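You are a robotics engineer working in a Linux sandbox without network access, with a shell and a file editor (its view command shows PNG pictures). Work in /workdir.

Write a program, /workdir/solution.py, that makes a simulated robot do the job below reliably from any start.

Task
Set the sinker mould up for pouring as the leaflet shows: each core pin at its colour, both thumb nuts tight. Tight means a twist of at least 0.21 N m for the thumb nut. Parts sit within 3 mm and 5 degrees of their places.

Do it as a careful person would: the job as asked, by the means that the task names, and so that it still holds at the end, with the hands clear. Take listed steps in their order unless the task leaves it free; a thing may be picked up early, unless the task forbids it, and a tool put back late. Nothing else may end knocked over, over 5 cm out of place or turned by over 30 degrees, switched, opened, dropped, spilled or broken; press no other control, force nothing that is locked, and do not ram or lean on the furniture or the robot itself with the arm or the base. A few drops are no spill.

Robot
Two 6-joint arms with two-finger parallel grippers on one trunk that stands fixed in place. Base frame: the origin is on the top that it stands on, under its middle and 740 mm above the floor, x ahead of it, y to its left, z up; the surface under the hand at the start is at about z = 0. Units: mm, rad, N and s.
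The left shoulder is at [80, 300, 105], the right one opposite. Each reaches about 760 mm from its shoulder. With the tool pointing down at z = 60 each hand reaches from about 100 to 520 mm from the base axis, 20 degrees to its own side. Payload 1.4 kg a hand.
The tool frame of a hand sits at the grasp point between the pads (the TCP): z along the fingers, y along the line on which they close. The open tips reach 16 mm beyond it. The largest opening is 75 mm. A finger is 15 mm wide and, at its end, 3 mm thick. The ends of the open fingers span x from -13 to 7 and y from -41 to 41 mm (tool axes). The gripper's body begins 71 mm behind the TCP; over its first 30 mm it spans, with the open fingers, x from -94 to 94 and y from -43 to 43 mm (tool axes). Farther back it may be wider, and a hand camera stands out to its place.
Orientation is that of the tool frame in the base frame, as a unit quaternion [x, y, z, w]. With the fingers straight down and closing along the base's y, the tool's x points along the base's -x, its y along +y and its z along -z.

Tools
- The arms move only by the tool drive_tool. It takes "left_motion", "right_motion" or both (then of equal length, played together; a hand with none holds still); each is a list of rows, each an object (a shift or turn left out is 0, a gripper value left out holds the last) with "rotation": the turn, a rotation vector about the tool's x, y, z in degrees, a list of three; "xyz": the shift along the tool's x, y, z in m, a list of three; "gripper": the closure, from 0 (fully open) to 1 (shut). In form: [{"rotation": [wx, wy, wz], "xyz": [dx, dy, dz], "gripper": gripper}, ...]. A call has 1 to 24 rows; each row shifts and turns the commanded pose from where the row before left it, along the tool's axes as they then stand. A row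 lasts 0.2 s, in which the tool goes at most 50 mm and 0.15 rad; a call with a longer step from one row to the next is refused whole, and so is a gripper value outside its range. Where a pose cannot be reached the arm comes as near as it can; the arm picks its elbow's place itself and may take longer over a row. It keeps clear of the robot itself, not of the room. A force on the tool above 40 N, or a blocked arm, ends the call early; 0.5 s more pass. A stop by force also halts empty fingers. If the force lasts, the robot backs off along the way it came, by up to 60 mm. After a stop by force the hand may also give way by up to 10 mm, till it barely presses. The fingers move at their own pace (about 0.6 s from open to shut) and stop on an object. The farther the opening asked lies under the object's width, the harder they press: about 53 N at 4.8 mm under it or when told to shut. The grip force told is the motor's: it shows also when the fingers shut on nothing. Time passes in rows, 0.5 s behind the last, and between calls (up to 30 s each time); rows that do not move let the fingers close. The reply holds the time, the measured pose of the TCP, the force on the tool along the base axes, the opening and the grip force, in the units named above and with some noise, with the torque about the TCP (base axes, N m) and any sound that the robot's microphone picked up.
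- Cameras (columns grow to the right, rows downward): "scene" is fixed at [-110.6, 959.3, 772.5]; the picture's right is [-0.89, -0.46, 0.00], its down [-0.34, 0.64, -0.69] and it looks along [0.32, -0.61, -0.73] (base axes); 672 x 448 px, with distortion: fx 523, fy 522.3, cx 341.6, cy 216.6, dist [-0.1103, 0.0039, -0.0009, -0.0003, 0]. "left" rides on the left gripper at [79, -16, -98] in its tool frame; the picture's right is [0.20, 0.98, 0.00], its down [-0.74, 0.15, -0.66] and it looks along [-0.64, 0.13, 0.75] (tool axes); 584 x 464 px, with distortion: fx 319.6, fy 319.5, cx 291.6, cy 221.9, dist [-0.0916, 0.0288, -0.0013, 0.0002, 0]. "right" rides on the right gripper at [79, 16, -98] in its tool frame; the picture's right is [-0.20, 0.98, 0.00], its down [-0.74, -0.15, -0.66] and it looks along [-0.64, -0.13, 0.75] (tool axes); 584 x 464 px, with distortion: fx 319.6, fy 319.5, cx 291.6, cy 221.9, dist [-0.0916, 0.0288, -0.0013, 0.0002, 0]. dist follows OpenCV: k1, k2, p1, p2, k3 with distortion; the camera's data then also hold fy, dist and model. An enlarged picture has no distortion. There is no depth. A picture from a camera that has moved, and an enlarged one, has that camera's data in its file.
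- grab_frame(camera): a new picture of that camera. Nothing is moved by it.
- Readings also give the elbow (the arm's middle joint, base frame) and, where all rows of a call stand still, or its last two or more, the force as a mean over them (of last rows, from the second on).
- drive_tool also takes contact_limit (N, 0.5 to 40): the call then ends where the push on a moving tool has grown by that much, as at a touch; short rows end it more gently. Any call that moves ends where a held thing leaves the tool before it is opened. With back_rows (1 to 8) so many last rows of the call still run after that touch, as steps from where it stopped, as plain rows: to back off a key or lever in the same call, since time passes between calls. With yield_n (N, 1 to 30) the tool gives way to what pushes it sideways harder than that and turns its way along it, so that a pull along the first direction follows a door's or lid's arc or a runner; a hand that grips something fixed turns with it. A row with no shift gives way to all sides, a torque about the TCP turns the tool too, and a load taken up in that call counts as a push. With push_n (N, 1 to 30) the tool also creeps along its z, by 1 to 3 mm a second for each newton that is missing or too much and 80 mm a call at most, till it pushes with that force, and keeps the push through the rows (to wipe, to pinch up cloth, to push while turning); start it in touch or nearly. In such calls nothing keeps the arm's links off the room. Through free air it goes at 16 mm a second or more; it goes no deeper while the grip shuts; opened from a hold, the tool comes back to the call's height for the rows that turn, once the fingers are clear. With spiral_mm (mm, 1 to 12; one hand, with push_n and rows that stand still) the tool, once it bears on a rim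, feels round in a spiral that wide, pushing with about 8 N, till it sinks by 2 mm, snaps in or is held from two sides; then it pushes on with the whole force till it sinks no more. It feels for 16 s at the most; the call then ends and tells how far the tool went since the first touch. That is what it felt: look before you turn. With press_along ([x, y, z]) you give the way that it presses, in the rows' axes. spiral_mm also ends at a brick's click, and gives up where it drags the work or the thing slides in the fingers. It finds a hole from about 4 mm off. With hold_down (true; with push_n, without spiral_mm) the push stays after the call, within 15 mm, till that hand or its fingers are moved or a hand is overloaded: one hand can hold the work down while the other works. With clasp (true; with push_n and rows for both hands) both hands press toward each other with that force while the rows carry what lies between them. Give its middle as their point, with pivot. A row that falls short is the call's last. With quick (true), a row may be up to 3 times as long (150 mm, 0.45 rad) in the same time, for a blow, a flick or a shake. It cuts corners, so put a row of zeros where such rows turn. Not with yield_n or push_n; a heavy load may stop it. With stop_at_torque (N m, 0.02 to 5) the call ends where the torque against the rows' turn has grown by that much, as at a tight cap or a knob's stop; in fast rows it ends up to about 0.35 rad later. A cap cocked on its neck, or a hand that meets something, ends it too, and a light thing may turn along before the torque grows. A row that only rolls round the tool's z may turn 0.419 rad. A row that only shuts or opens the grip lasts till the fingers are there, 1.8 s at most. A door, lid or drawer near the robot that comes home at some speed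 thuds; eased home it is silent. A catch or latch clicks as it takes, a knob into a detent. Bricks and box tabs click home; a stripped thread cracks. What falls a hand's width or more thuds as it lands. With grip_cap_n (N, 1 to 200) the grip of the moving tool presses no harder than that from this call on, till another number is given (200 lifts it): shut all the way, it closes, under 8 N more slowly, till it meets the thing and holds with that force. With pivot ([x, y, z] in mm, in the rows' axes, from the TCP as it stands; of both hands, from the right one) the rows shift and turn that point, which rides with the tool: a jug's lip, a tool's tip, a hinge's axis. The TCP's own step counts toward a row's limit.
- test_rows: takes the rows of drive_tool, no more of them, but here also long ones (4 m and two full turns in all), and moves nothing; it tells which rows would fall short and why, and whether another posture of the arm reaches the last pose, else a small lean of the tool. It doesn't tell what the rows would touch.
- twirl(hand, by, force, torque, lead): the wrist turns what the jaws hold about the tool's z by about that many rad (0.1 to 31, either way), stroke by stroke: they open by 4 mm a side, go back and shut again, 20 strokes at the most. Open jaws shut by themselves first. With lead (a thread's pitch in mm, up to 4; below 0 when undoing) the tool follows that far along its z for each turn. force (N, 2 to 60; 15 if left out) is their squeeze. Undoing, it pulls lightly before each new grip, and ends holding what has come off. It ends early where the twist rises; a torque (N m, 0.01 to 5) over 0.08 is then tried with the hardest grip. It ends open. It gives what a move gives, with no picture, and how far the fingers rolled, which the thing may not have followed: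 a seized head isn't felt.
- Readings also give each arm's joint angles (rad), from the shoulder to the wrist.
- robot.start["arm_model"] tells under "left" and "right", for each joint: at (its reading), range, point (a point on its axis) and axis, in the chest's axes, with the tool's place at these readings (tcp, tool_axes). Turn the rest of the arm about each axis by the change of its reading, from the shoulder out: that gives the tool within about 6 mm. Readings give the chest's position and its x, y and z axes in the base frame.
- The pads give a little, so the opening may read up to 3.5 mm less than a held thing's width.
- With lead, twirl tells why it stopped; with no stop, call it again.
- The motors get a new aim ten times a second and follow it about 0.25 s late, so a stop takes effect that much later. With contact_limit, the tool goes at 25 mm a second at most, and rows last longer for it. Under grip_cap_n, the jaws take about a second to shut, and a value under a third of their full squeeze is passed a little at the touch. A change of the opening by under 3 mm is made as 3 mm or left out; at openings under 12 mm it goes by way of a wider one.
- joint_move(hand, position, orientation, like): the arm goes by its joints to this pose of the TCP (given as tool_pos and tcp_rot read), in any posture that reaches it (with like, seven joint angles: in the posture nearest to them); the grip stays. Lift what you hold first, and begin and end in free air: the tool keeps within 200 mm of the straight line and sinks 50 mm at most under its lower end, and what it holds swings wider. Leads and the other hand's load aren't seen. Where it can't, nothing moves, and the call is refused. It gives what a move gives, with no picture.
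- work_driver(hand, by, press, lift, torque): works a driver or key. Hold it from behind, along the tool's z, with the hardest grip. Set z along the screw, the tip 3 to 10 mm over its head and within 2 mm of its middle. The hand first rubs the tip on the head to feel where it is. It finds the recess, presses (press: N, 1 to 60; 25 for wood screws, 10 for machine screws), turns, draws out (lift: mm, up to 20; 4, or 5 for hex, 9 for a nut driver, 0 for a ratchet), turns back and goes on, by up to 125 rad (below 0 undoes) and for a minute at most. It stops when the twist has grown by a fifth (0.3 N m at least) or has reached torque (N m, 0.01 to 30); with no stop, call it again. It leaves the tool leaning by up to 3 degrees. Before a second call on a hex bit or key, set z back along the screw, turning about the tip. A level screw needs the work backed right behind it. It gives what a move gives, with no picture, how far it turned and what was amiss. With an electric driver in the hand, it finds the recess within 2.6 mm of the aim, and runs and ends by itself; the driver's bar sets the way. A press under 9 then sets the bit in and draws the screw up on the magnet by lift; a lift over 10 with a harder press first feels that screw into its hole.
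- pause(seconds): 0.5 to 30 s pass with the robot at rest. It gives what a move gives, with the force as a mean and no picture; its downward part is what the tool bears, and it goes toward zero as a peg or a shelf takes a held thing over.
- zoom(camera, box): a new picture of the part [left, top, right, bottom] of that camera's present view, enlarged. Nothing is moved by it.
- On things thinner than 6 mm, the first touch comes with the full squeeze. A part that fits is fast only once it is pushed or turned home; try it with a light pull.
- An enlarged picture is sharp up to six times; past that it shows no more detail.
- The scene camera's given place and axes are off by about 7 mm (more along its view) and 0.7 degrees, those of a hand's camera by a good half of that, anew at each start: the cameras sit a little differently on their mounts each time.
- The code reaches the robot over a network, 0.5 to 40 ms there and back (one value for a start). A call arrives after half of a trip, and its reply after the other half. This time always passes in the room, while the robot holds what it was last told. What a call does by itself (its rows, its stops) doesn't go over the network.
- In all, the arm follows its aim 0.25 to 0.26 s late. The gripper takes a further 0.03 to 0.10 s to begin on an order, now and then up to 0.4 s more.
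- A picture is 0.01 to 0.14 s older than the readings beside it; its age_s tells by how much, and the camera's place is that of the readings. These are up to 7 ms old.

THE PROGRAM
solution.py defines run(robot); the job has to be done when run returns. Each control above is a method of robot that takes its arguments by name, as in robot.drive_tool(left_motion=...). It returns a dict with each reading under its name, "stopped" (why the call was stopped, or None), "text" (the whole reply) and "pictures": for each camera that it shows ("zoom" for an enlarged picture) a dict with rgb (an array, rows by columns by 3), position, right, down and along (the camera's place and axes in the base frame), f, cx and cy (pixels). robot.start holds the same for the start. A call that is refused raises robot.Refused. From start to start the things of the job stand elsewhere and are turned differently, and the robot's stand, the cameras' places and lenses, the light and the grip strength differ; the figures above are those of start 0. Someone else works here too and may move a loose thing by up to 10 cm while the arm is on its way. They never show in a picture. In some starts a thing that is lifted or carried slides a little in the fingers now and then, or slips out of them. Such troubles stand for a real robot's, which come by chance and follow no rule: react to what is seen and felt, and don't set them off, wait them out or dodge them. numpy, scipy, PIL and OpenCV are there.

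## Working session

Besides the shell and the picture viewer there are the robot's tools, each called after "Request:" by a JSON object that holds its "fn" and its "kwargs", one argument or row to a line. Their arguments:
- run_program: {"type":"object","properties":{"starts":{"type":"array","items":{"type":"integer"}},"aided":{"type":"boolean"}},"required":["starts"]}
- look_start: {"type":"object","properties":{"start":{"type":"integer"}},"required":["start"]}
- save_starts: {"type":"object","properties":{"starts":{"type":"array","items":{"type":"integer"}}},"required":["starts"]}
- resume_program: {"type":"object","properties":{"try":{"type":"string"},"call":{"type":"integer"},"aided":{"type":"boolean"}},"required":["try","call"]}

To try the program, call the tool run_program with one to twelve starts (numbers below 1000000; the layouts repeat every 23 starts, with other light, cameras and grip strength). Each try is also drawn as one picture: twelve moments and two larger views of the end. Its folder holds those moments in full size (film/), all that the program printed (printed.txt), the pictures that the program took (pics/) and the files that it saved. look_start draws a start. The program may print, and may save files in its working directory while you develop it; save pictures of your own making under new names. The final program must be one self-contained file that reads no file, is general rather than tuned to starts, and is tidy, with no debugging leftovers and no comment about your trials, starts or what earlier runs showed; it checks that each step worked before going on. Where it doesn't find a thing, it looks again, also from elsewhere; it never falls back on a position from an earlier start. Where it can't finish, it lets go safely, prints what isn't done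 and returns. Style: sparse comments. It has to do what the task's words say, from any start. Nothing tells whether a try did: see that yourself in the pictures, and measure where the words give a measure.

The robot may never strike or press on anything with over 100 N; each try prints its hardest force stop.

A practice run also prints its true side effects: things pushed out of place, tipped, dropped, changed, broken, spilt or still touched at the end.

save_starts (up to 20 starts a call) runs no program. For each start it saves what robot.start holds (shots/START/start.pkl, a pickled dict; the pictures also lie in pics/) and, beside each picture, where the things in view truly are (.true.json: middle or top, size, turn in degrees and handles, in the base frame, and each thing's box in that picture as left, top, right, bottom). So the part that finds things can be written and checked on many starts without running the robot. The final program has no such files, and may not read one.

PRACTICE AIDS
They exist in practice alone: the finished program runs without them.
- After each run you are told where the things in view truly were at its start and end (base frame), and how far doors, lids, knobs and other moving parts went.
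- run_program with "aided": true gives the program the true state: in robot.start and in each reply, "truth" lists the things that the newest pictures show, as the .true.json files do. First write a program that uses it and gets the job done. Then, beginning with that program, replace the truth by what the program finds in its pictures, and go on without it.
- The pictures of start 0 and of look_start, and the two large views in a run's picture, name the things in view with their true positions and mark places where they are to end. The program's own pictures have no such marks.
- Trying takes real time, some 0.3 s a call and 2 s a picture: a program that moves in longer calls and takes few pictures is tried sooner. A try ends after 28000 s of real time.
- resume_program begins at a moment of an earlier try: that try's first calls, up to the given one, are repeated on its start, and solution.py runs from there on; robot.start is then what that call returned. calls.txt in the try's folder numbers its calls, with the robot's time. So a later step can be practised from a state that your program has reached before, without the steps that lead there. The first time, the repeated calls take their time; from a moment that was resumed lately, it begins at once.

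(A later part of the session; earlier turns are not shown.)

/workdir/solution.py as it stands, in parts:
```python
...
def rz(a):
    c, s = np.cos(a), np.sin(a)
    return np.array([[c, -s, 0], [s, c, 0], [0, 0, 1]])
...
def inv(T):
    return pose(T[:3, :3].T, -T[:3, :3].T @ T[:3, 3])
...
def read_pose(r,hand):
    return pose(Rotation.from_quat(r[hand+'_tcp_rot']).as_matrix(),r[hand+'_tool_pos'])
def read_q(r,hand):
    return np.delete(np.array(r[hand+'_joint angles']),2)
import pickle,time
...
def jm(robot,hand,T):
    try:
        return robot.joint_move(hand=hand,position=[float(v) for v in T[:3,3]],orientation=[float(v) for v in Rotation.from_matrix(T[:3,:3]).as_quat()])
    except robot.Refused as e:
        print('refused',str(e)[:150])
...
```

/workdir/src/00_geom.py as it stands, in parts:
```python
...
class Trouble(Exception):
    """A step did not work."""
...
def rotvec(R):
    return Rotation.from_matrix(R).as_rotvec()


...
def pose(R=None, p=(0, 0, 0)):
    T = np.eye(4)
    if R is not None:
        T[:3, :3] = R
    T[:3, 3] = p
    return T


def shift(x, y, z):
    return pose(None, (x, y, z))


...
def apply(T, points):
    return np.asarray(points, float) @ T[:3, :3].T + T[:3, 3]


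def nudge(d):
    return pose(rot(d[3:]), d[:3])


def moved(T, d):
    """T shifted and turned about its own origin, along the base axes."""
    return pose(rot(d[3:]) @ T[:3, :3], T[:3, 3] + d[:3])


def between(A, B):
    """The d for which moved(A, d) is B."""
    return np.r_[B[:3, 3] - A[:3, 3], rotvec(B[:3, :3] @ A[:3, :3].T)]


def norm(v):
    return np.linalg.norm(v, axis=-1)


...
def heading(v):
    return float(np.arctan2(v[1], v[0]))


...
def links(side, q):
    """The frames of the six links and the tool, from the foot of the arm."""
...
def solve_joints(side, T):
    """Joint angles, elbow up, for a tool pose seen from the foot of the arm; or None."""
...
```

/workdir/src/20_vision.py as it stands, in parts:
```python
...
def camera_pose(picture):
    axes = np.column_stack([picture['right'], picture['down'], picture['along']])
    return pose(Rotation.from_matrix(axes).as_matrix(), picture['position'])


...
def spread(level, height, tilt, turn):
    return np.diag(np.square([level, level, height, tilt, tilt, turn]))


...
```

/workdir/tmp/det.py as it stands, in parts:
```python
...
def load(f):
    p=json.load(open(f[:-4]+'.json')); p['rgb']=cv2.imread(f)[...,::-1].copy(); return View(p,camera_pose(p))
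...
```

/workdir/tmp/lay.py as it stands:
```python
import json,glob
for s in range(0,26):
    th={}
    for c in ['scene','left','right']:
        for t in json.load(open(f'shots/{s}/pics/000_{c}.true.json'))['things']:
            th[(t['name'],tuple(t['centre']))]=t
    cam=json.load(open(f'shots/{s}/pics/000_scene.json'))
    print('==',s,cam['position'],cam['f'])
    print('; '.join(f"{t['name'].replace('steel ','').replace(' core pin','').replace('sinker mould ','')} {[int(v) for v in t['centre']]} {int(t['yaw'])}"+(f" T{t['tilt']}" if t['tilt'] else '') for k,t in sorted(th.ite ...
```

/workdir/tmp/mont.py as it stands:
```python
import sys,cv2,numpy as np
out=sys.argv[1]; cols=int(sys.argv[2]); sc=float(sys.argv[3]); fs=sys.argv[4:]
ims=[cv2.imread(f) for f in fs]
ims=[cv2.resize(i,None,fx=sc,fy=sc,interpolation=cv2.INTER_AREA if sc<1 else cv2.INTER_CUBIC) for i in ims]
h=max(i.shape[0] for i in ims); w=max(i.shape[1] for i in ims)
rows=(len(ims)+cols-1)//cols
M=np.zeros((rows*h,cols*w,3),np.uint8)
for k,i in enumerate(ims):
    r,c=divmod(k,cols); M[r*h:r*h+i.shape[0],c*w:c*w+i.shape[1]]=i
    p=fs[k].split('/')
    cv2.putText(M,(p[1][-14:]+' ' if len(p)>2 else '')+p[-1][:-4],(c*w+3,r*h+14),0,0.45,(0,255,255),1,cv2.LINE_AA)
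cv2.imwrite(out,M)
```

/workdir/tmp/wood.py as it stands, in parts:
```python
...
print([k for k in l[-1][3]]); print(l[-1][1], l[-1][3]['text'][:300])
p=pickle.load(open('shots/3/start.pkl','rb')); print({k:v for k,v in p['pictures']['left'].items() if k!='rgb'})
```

View /workdir/tmp/m.png

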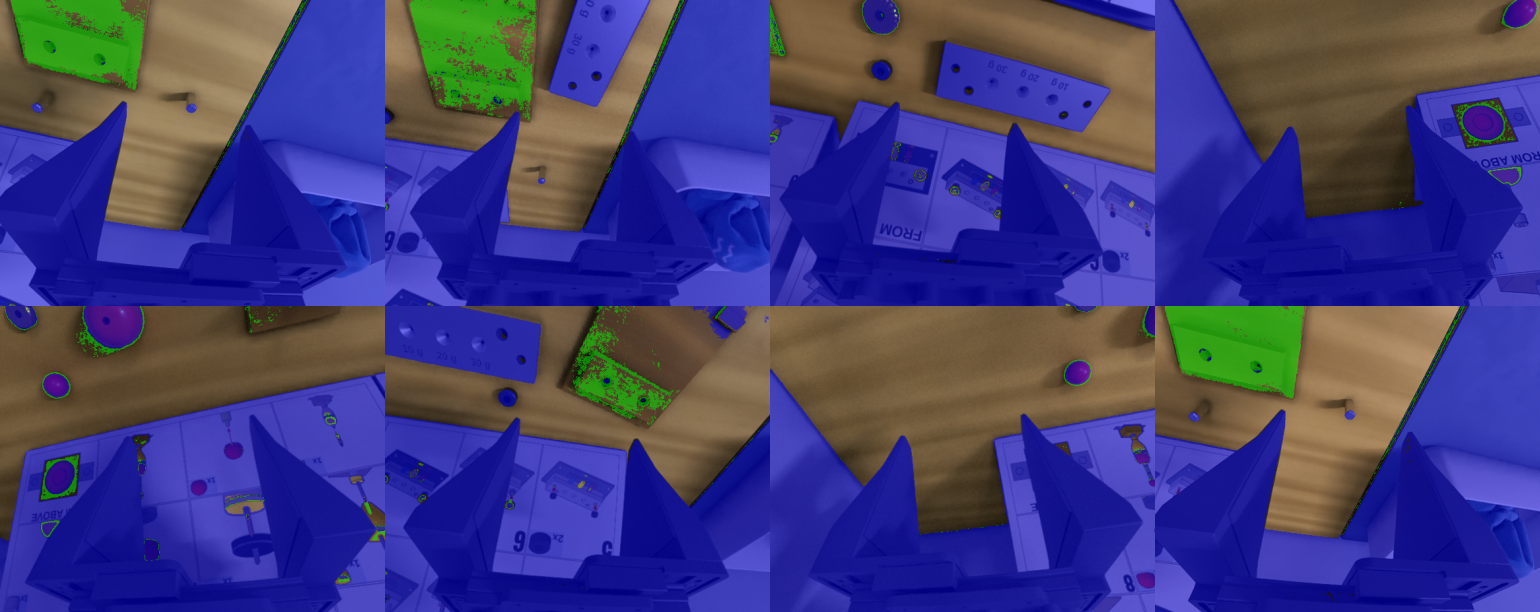

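```bash
cd /workdir; cat > src/30_arms.py <<'E'
# ---------------------------------------------------------------- arms

PLAY = np.radians([0.15, 0.45, 0.7, 0.35, 0.2, 0.2])  # by how much friction lets a joint trail
STIFFNESS = np.array([80e3, 80e3, 80e3, 10e3, 10e3, 10e3])


def twists(axes, origins, point):
    return np.hstack([np.cross(axes, point - origins), axes]).T


def freedoms(T, point):
    """How a point shifts and turns as the frame that carries it is nudged."""
    R = T[:3, :3]
    return np.hstack([np.vstack([R, 0 * R]), twists(R.T, T[:3, 3], point)])


def rows_between(A, B):
    d = between(A, B)
    return max(norm(d[:3]) / 49, norm(d[3:]) / 0.147)


def densified(path, step):
    legs = [np.linspace(a, b, int(abs(b - a).max() / step) + 2)[1:] for a, b in zip(path, path[1:])]
    return np.vstack([path[0], *legs])


class Arm:
    """An arm, with the errors of its joint readings, of its foot and of its camera's mount."""

    def __init__(self, robot, name):
        self.robot, self.name, self.side = robot, name, SIDES[name]
        self.foot = shift(60, 300 * self.side, 0)
        self.error = np.zeros(18)
        self.read(robot.start)
        told = inv(self.nominal(self.q)) @ camera_pose(robot.start['pictures'][name])
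        self.mount = pose(told[:3, :3], (78.56, -16.3 * self.side, -97.8))
        self.aim, self.aim_known = self.q, False
        self.sag, self.trend = np.zeros(6), np.zeros(6)
        self.load = self.hold = None

    def nominal(self, q):
        return self.foot @ links(self.side, q)[-1]

    def frames(self, q):
        return self.foot @ nudge(self.error[6:12]) @ np.array(links(self.side, q + self.error[:6]))

    def tool(self, q=None):
        return self.frames(self.q if q is None else q)[-1]

    def camera(self, q=None):
        return self.tool(q) @ self.mount @ nudge(self.error[12:])

    def jacobian(self, q, point):
        F = self.frames(q)[:6]
        signs = np.array([-self.side, 1, 1, 1, -self.side, -self.side])[:, None]
        return twists(signs * F[range(6), :3, (2, 1, 1, 1, 0, 2)], F[:, :3, 3], point)

    def joints(self, T):
        q = solve_joints(self.side, inv(self.foot @ nudge(self.error[6:12])) @ T)
        if q is not None:
            q = q - self.error[:6]
            if np.all(q > JOINT_LOW + 0.04) and np.all(q < JOINT_HIGH - 0.04):
                return q
        return None

    def read(self, reply):
        """Takes the readings; the tool's pose refines the coarser joint angles."""
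        get = lambda key: np.array(reply[f'{self.name}_{key}'], float)
        q = np.delete(get('joint angles'), 2)
        told = pose(Rotation.from_quat(get('tcp_rot')).as_matrix(), get('tool_pos'))
        J = self.jacobian(q, self.tool(q)[:3, 3])
        weighted = J.T * np.repeat([1e-4, 1], 3)
        self.q = q + np.linalg.solve(weighted @ J + np.eye(6), weighted @ between(self.nominal(q), told))
        self.width = float(get('gripper_width'))
        self.twist = float(get('ft_torque') @ told[:3, 2])
        return reply

    def call(self, control, **options):
        """Runs a control that may leave the commanded pose anywhere near the measured one."""
        reply = self.read(getattr(self.robot, control)(**options))
        self.aim, self.aim_known = self.q + self.sag, False
        self.trend = np.zeros(6)
        return reply

    def jump(self, q):
        """Goes by the joints, which also sets the commanded pose afresh."""
        aim = np.clip(q + self.sag, JOINT_LOW + 0.01, JOINT_HIGH - 0.01)
        T = self.nominal(aim)
        reply = self.call('joint_move', hand=self.name, position=T[:3, 3].tolist(),
                          orientation=Rotation.from_matrix(T[:3, :3]).as_quat().tolist(),
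                          like=np.insert(aim, 2, 0).tolist())
        if reply['stopped']:
            raise Trouble(reply['stopped'])
        self.aim, self.aim_known = aim, True

    def rows(self, aims):
        poses = [self.nominal(self.aim)]
        for a, b in zip([self.aim, *aims], aims):
            n = int(rows_between(poses[-1], self.nominal(b)) * 1.05) + 1
            poses += [self.nominal(q) for q in np.linspace(a, b, n + 1)[1:]]
        steps = [inv(A) @ B for A, B in zip(poses, poses[1:])]
        return [{'xyz': (S[:3, 3] / 1000).tolist(), 'rotation': np.degrees(rotvec(S[:3, :3])).tolist()}
                for S in steps]

    def drive(self, aims, width=None, **options):
        rows, known, trend = self.rows(aims), self.aim_known, self.trend
        if width is not None:
            rows[0]['gripper'] = float(np.clip(1 - width / OPEN, 0, 1))
        for i in range(0, len(rows), 24):
            reply = self.call('drive_tool', **{self.name + '_motion': rows[i:i + 24]}, **options)
            if reply['stopped']:
                raise Trouble(reply['stopped'])
        self.aim, self.aim_known, self.trend = aims[-1], known, trend

    def grip(self, width, **options):
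        self.drive([self.aim] * 2, width, **options)

    def follow(self, path, pace=0.7, width=None, press=None):
        """Eases along joint angles, leading each joint by its friction; may end pressing down."""
        dense = densified([self.q, *path], 0.03)
        tools = [self.nominal(q) for q in dense]
        way = np.cumsum([0] + [rows_between(A, B) + 1e-6 for A, B in zip(tools, tools[1:])])
        n = int(way[-1] / pace) + 3
        steps = np.minimum(np.minimum(np.arange(n), np.arange(n)[::-1]) + 1, 3)
        marks = np.cumsum(steps) / steps.sum() * way[-1]
        aims, turn = [], self.q
        for q in np.column_stack([np.interp(marks, way, angles) for angles in dense.T]):
            going = (abs(q - turn) > 0.0007) | ((q - turn) * self.trend > 0)
            self.trend, turn = np.where(going, np.sign(q - turn), self.trend), np.where(going, q, turn)
            aims.append(q + self.sag + PLAY * self.trend)
        if press:
            lead = -press * self.jacobian(path[-1], self.tool(path[-1])[:3, 3])[2] / STIFFNESS
            aims += list(aims[-1] + np.outer([0.3, 0.65, 1], lead))
        self.drive(np.clip(aims + aims[-1:], JOINT_LOW, JOINT_HIGH), width)
        if press is None:
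            self.sag = np.clip(self.aim - self.q - PLAY * self.trend, -0.12, 0.12)

    def line_to(self, T):
        start = self.tool()
        d = between(start, T)
        path = [self.joints(moved(start, d * s)) for s in np.linspace(0, 1, int(norm(d[:3]) / 12) + 2)[1:]]
        if path[-1] is None:
            raise Trouble('out of reach')
        return [q for q in path if q is not None]

    def glide(self, T, pace=0.2, **options):
        self.follow(self.line_to(T), pace, **options)

    def settle(self, T, point=(0, 0, 0), within=0.4):
        """Brings a point of the hand over its place in T with the joints that stick least."""
        for _ in range(5):
            here = apply(self.tool(), point)
            miss = (apply(T, point) - here)[:2]
            if norm(miss) < within:
                return
            J = self.jacobian(self.q, here)[:2]
            free = (self.q > JOINT_LOW + 0.03) & (self.q < JOINT_HIGH - 0.03)
            ease = J.T * (np.array([0.01, 0.001, 0.001, 1, 1, 0.01]) * free)[:, None]
            self.follow([self.q + ease @ np.linalg.solve(J @ ease + np.eye(2), miss)], 0.2)


# ---------------------------------------------------------------- calibration

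ARM_DOUBT = np.r_[np.radians([1.5, 0.8, 0.8, 2, 2, 2]), np.repeat([3, 0.009, 4, 0.006], 3)]
DOUBT = np.r_[ARM_DOUBT, ARM_DOUBT, np.repeat([10, 0.012], 3), 1e3, 1e3, 10]
BACKLASH = 0.0015


class Rig:
    """Fits the errors of arms and cameras, and the mould's place, to all sightings of the mould."""

    def __init__(self, robot):
        self.arms = {name: Arm(robot, name) for name in SIDES}
        self.scene = camera_pose(robot.start['pictures']['scene'])
        self.errors = np.zeros(len(DOUBT))
        self.share = {'left': slice(0, 18), 'right': slice(18, 36), 'scene': slice(36, 42)}
        for name, arm in self.arms.items():
            arm.error = self.errors[self.share[name]]
        self.cov = np.diag(DOUBT ** 2)
        self.sightings, self.first = [], None

    def camera(self, name, q):
        return self.arms[name].camera(q) if name in SIDES else self.scene @ nudge(self.errors[36:42])

    @property
    def mould(self):
        x, y, turn = self.errors[42:]
        return moved(self.first, np.array([x, y, 0, 0, 0, turn]))

    def influence(self, name, q, point):
        """How the errors displace a thing seen at that point, and the noise on top of that."""
        H = np.zeros((6, len(DOUBT)))
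        lens = freedoms(self.camera(name, q), point)
        noise = spread(0.15, 0.15, 0.001, 0.001)
        if name in SIDES:
            J = self.arms[name].jacobian(q, point)
            lens = np.hstack([J, freedoms(self.arms[name].foot, point), lens])
            noise = noise + J @ J.T * BACKLASH ** 2
        H[:, self.share[name]] = lens
        if self.first is not None:
            H[:, 42:] = -freedoms(shift(*self.mould[:3, 3]), point)[:, (0, 1, 5)]
        return H, noise

    def doubt(self, name, q, point):
        H, noise = self.influence(name, q, point)
        return H @ self.cov @ H.T + noise

    def sight(self, view, seen):
        if self.first is None:
            self.first = pose(rz(heading(seen.T[:, 0])), seen.at * (1, 1, 0))
        self.sightings.append((view.camera, view.q, inv(view.T) @ seen.T, 2 * seen.cov))
        for turn in range(3):
            information, pull = np.diag(DOUBT ** -2), self.errors / DOUBT ** 2
            for name, q, relative, cov in self.sightings:
                T = self.camera(name, q) @ relative
                H, noise = self.influence(name, q, T[:3, 3])
                miss, weight = between(self.mould, T), np.linalg.inv(cov + noise)
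                if turn:
                    weight /= 1 + miss @ weight @ miss / 30
                information += H.T @ weight @ H
                pull += H.T @ weight @ miss
            self.cov = np.linalg.inv(information)
            self.errors -= self.cov @ pull


E
python - <<'E'
import pickle,json,numpy as np
p=pickle.load(open('shots/3/start.pkl','rb')); print(p['pictures']['left']['right'],p['pictures']['left']['dist']); print([k for k in p])
l=pickle.load(open('runs/007_start10/log.pkl','rb'))
seen=set()
for n,name,k,r in l:
    if name not in seen: seen.add(name); print(name,[a for a in r])
print(open('runs/007_start10/pics/006_zoom.json').read()[:600])
E
grep -h "true\|table" -i shots/3/pics/000_scene.true.json | head -c 600; python tmp/lay.py | grep -v == | sed -n '1,23p' | cut -c1-420
```

```text
[-2.032e-01  9.791e-01  6.000e-04] [-0.0916  0.0288 -0.0013  0.0002  0.    ]
['stopped', 'text', 'clock', 'left_tool_pos', 'left_tcp_rot', 'left_wrist_force', 'left_ft_torque', 'left_gripper_width', 'left_gripper_force', 'left_joint angles', 'left_elbow', 'right_tool_pos', 'right_tcp_rot', 'right_wrist_force', 'right_ft_torque', 'right_gripper_width', 'right_gripper_force', 'right_joint angles', 'right_elbow', 'chest position', 'chest axes', 'pictures', 'arm_model']
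joint_move ['stopped', 'text', 'clock', 'left_tool_pos', 'left_tcp_rot', 'left_wrist_force', 'left_ft_torque', 'left_gripper_width', 'left_gripper_force', 'left_joint angles', 'left_elbow', 'right_tool_pos', 'right_tcp_rot', 'right_wrist_force', 'right_ft_torque', 'right_gripper_width', 'right_gripper_force', 'right_joint angles', 'right_elbow', 'chest position', 'chest axes', 'truth']
drive_tool ['stopped', 'text', 'clock', 'left_tool_pos', 'left_tcp_rot', 'left_wrist_force', 'left_mean force', 'left_ft_torque', 'left_gripper_width', 'left_gripper_force', 'left_joint angles', 'left_elbow', 'right_tool_pos', 'right_tcp_rot', 'right_wrist_force', 'right_mean force', 'right_ft_torque', 'right_gripper_width', 'right_gripper_force', 'right_joint angles', 'right_elbow', "right joints allow a turn about the tool's z of", 'chest position', 'chest axes', 'truth']
grab_frame ['stopped', 'text', 'taken', 'truth']
zoom ['stopped', 'text', '1.99 times; it has an f, cx and cy of its own', 'truth']
{"position": [137.9, 41.2, 211.3], "right": [0.1869, 0.9797, 0.0725], "down": [0.5097, -0.1598, 0.8453], "along": [0.8397, -0.121, -0.5293], "f": 635.5, "cx": 291.2, "cy": 431.0, "age_s": 0.046}
blue [273, 537, 15] -87; mould top [384, 224, 8] 81; red [79, 460, 6] 133; leaflet [551, 434, 133] -88; dowel [99, 586, 14] -172; dowel [318, 629, 14] -160; spacer [68, 132, 5] 43; spacer [340, 357, 5] 159; thumb nut [224, 159, 8] -119; thumb nut [279, 192, 8] 82; yellow [199, 674, 6] 85
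blue [276, 449, 15] -92; mould top [391, 138, 8] -108; pin board [323, 447, 10] -92; red [274, 405, 14] -92; leaflet [566, 265, 133] -90; dowel [117, 480, 14] -62; dowel [173, 259, 14] -174; spacer [156, 218, 5] 37; spacer [384, 307, 5] -158; thumb nut [184, 38, 8] -66; thumb nut [280, 106, 8] -93; yellow [225, 563, 6] 135
blue [93, 502, 6] 14; mould top [398, 346, 8] -93; red [191, 453, 8] -146 T2; leaflet [573, 379, 133] -92; dowel [245, 620, 22] 94; dowel [278, 477, 5] 180 T90; spacer [383, 213, 5] 11; spacer [435, 156, 5] 113; thumb nut [225, 213, 8] -112; thumb nut [265, 157, 8] 44; yellow [78, 647, 6] 47
blue [106, 0, 6] 178; mould top [335, 312, 8] -9; peg board [354, -290, 17] -90; pin board [357, 197, 10] -90; red [270, 80, 15] -5; dowel [394, 14, 14] -106; dowel [551, 277, 14] 30; spacer [452, 12, 5] -78; spacer [492, 69, 5] -160; thumb nut [410, -214, 8] -32; thumb nut [414, -91, 8] -145; yellow [159, 236, 6] 140
blue [355, 634, 6] -81; mould top [398, 315, 8] 85; red [173, 576, 9] -118 T3; leaflet [581, 400, 133] -89; small ring [207, -170, 5] -90; dowel [201, 448, 14] 30; dowel [448, 646, 14] 53; spacer [123, 477, 5] 74; spacer [170, 311, 5] 98; thumb nut [274, 207, 8] -105; yellow [225, 669, 6] 19
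blue [113, 559, 6] -106; mould top [396, 366, 8] 79; red [174, 430, 8] -121 T2; leaflet [564, 395, 133] -90; dowel [163, 499, 14] -103; dowel [385, 678, 14] -175; spacer [313, 130, 5] 51; spacer [400, 168, 5] 43; thumb nut [255, 194, 8] -115; thumb nut [406, 219, 8] -114; yellow [258, 600, 14] -2
blue [126, 612, 9] -92 T3; mould top [334, 383, 8] -79; peg board [254, 110, 17] -90; red [6, 451, 6] 94; leaflet [528, 416, 133] -92; dowel [250, 701, 14] -77; dowel [269, 585, 22] 63; spacer [99, 413, 5] 25; spacer [306, 181, 5] -86; thumb nut [183, 241, 8] 147; thumb nut [331, 240, 8] 22; yellow [38, 656, 6] 117
blue [167, 578, 15] -103; mould top [399, 358, 8] -92; red [206, 387, 15] 172; leaflet [561, 385, 133] -93; dowel [140, 356, 14] -170; dowel [234, 538, 22] -68; spacer [288, 187, 5] -169; spacer [411, 209, 5] 175; thumb nut [130, 209, 8] -5; thumb nut [358, 211, 8] -81; yellow [107, 643, 6] -12 T45
blue [56, 105, 6] 84; mould top [426, -1, 8] -98; peg board [354, -290, 17] -90; pin board [357, 197, 10] -90; red [222, 76, 9] 87 T9; dowel [222, 0, 14] -125; spacer [132, -46, 5] 42; spacer [494, -124, 5] 115; thumb nut [196, -184, 8] 104; thumb nut [424, -137, 8] -104; yellow [179, 201, 6] 74
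blue [194, 359, 9] 27 T118; mould top [399, 134, 8] 66; pin board [307, 347, 10] -90; red [192, 260, 7] 115 T51; dowel [281, 468, 14] -148; dowel [421, 259, 14] 137; spacer [48, -74, 5] -141; spacer [431, -1, 5] -44; thumb nut [137, 84, 8] 129; thumb nut [239, -14, 8] -178; yellow [60, 452, 6] 106
blue [210, 241, 14] 107; mould top [436, -42, 8] -77; peg board [354, -290, 17] -90; pin board [307, 190, 10] -96; red [179, 135, 8] -22 T2; dowel [225, 296, 14] 11; dowel [487, 189, 14] -22; spacer [240, 61, 5] -144; spacer [330, -125, 5] -82; thumb nut [270, -139, 8] 100; thumb nut [419, -172, 8] 18; yellow [336, 321, 6] 0
blue [89, 615, 6] -10; mould top [408, 373, 8] -93; red [196, 499, 8] -74 T2; leaflet [567, 384, 133] -91; small ring [207, -170, 5] -90; dowel [174, 422, 14] 146; dowel [316, 390, 22] 45; spacer [401, 147, 5] 64; thumb nut [271, 169, 8] -31; thumb nut [412, 233, 8] 32; yellow [237, 658, 6] -95
blue [1, 520, 6] 11; mould top [331, 404, 8] -93; peg board [254, 110, 17] -90; red [160, 503, 10] -41 T12; leaflet [530, 426, 133] -91; dowel [211, 319, 22] -65; dowel [395, 472, 14] 171; spacer [246, 216, 5] 46; spacer [403, 541, 5] -83; thumb nut [254, 283, 8] -22; thumb nut [343, 212, 8] -48; yellow [140, 712, 6] 35
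blue [168, 565, 10] 101 T10; mould top [392, 387, 8] 66; peg board [304, 60, 17] -90; pin board [307, 547, 10] -90; red [231, 470, 7] 3 T90; leaflet [568, 376, 133] -90; dowel [155, 465, 14] 145; dowel [260, 603, 22] 25; spacer [422, 208, 5] -33; thumb nut [346, 220, 8] -133; thumb nut [390, 159, 8] -91; yellow [126, 654, 6] 27
blue [221, 166, 10] -57 T4; mould top [446, -60, 8] 70; peg board [354, -290, 17] -90; pin board [330, 193, 10] -90; red [150, 62, 6] 130; dowel [431, 309, 14] 77; dowel [473, 153, 14] 68; spacer [399, 80, 5] -20; spacer [487, -195, 5] 71; thumb nut [202, -43, 8] -154; thumb nut [357, -149, 8] -91; yellow [224, 264, 14] 54
blue [108, 473, 6] 70; mould top [389, 270, 8] -82; pin board [307, 447, 10] -90; red [260, 403, 14] -90; leaflet [581, 260, 133] -90; dowel [409, 469, 22] 34; dowel [458, 259, 14] -7; spacer [167, 119, 5] -102; spacer [356, 72, 5] -7; thumb nut [218, 82, 8] -127; thumb nut [306, 107, 8] 121; yellow [151, 550, 6] 112
blue [161, 438, 6] 156; mould top [406, 233, 8] -94; pin board [308, 479, 10] -91; red [260, 435, 14] -91; dowel [124, 255, 14] 147; dowel [347, 475, 22] 168; spacer [176, 185, 5] -94; spacer [328, 326, 5] -138; thumb nut [261, 91, 8] -156; thumb nut [426, 58, 8] -11; yellow [245, 568, 7] 63 T45
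blue [260, 447, 15] -90; mould top [419, 192, 8] 100; pin board [307, 447, 10] -90; red [195, 354, 9] 170 T9; leaflet [581, 260, 133] -90; dowel [343, 396, 22] 16; dowel [345, 164, 14] -91; spacer [269, 41, 5] -130; spacer [386, 346, 5] 132; thumb nut [164, 149, 8] -177; thumb nut [196, 87, 8] 21
blue [228, 597, 14] -67; mould top [381, 387, 8] 94; peg board [304, 60, 17] -90; red [134, 500, 6] 53; leaflet [575, 394, 133] -88; small ring [207, -170, 5] -90; dowel [368, 221, 14] 116; spacer [304, 220, 5] -173; spacer [442, 371, 5] -63; thumb nut [227, 231, 8] -121; yellow [227, 672, 6] -131
blue [288, 262, 6] -85; mould top [324, 104, 8] -78; pin board [296, 332, 10] -96; red [77, 95, 6] 8; dowel [392, 115, 14] 32; dowel [430, 335, 5] 82 T90; spacer [365, -20, 5] 48; spacer [402, 26, 5] -28; thumb nut [278, -103, 8] -65; thumb nut [303, -48, 8] -72; yellow [278, 431, 7] 100 T135
blue [193, 547, 14] 92; mould top [405, 356, 8] 85; red [210, 470, 14] 143; leaflet [568, 408, 133] -92; small ring [207, -170, 5] -90; dowel [201, 248, 14] -3; dowel [389, 638, 14] 125; spacer [85, 180, 5] -101; spacer [92, 465, 5] -75; thumb nut [416, 215, 8] -125; yellow [243, 639, 7] 110 T135
mould top [373, 164, 8] 87; pin board [322, 363, 10] -108; red [264, 335, 14] -108; dowel [130, 274, 14] -137; dowel [401, 26, 14] -3; spacer [160, 108, 5] -7; spacer [431, 217, 5] -80; thumb nut [294, 17, 8] -82; thumb nut [399, -19, 8] -127; yellow [277, 442, 9] 141 T3
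blue [259, 316, 15] -93; mould top [354, 127, 8] -92; pin board [306, 313, 10] -93; red [245, 221, 6] -97; dowel [130, 103, 14] -89; dowel [295, 115, 14] 34; spacer [269, -73, 5] 25; spacer [323, -102, 5] -29; thumb nut [185, -36, 8] 38; thumb nut [308, -23, 8] 106; yellow [144, 377, 6] 30
```

```bash
cd /workdir; python - <<'E'
import re
s=open('src/30_arms.py').read()
s=s.replace('''        told = inv(self.nominal(self.q)) @ camera_pose(robot.start['pictures'][name])
        self.mount = pose(told[:3, :3], (78.56, -16.3 * self.side, -97.8))
''','''        tool, camera = self.nominal(self.q), camera_pose(robot.start['pictures'][name])
        self.mount = pose((inv(tool) @ camera)[:3, :3], (78.56, -16.3 * self.side, -97.8))
        self.offset = shift(*between(camera, tool @ self.mount)[:3])
''')
a=s.index("    def read(self, reply):"); b=s.index("    def call(self")
s=s[:a]+'''    def refine(self, told):
        """Improves the coarse joint readings by a reading of the tool's pose."""
        J = self.jacobian(self.q, self.tool()[:3, 3])
        weighted = J.T * np.repeat([1e-4, 1], 3)
        miss = between(self.nominal(self.q), told)
        self.q = self.q + np.linalg.solve(weighted @ J + np.eye(6), weighted @ miss)

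    def read(self, reply):
        def get(key):
            return np.array(reply[f'{self.name}_{key}'], float)
        self.q, self.width = np.delete(get('joint angles'), 2), float(get('gripper_width'))
        self.refine(pose(Rotation.from_quat(get('tcp_rot')).as_matrix(), get('tool_pos')))
        return reply

'''+s[b:]
open('src/30_arms.py','w').write(s)
E
python tmp/mont.py tmp/m.png 2 1 shots/1/pics/000_left.png shots/22/pics/000_left.png; ls runs/009_start15/pics | head -40 | tr '\n' ' '; python - <<'E'
import json,glob
for f in sorted(glob.glob('/workdir/runs/009_start1[56]/pics/*zoom.json')):
    p=json.load(open(f)); import numpy as np
    R=np.array([p['right'],p['down'],p['along']])
    for n,P in (('board',(307,460,8)),('foot',(60,300,30))):
        c=R@(np.array(P)-p['position']); uv=c[:2]/c[2]*p['f']+[p['cx'],p['cy']]
        if 100<uv[0]<570 and 60<uv[1]<390: print(f[-35:],n,uv.round())
E
```

```text
000_left.json 000_left.png 000_right.json 000_right.png 000_scene.json 000_scene.png 006_scene.json 006_scene.png 007_zoom.json 007_zoom.png 008_zoom.json 008_zoom.png 009_zoom.json 009_zoom.png 010_zoom.json 010_zoom.png 011_zoom.json 011_zoom.png 012_zoom.json 012_zoom.png 013_zoom.json 013_zoom.png 014_zoom.json 014_zoom.png 015_zoom.json 015_zoom.png 016_zoom.json 016_zoom.png runs/009_start15/pics/012_zoom.json board [272. 339.]
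runs/009_start15/pics/015_zoom.json foot [308. 127.]
runs/009_start16/pics/011_zoom.json foot [504. 209.]
```

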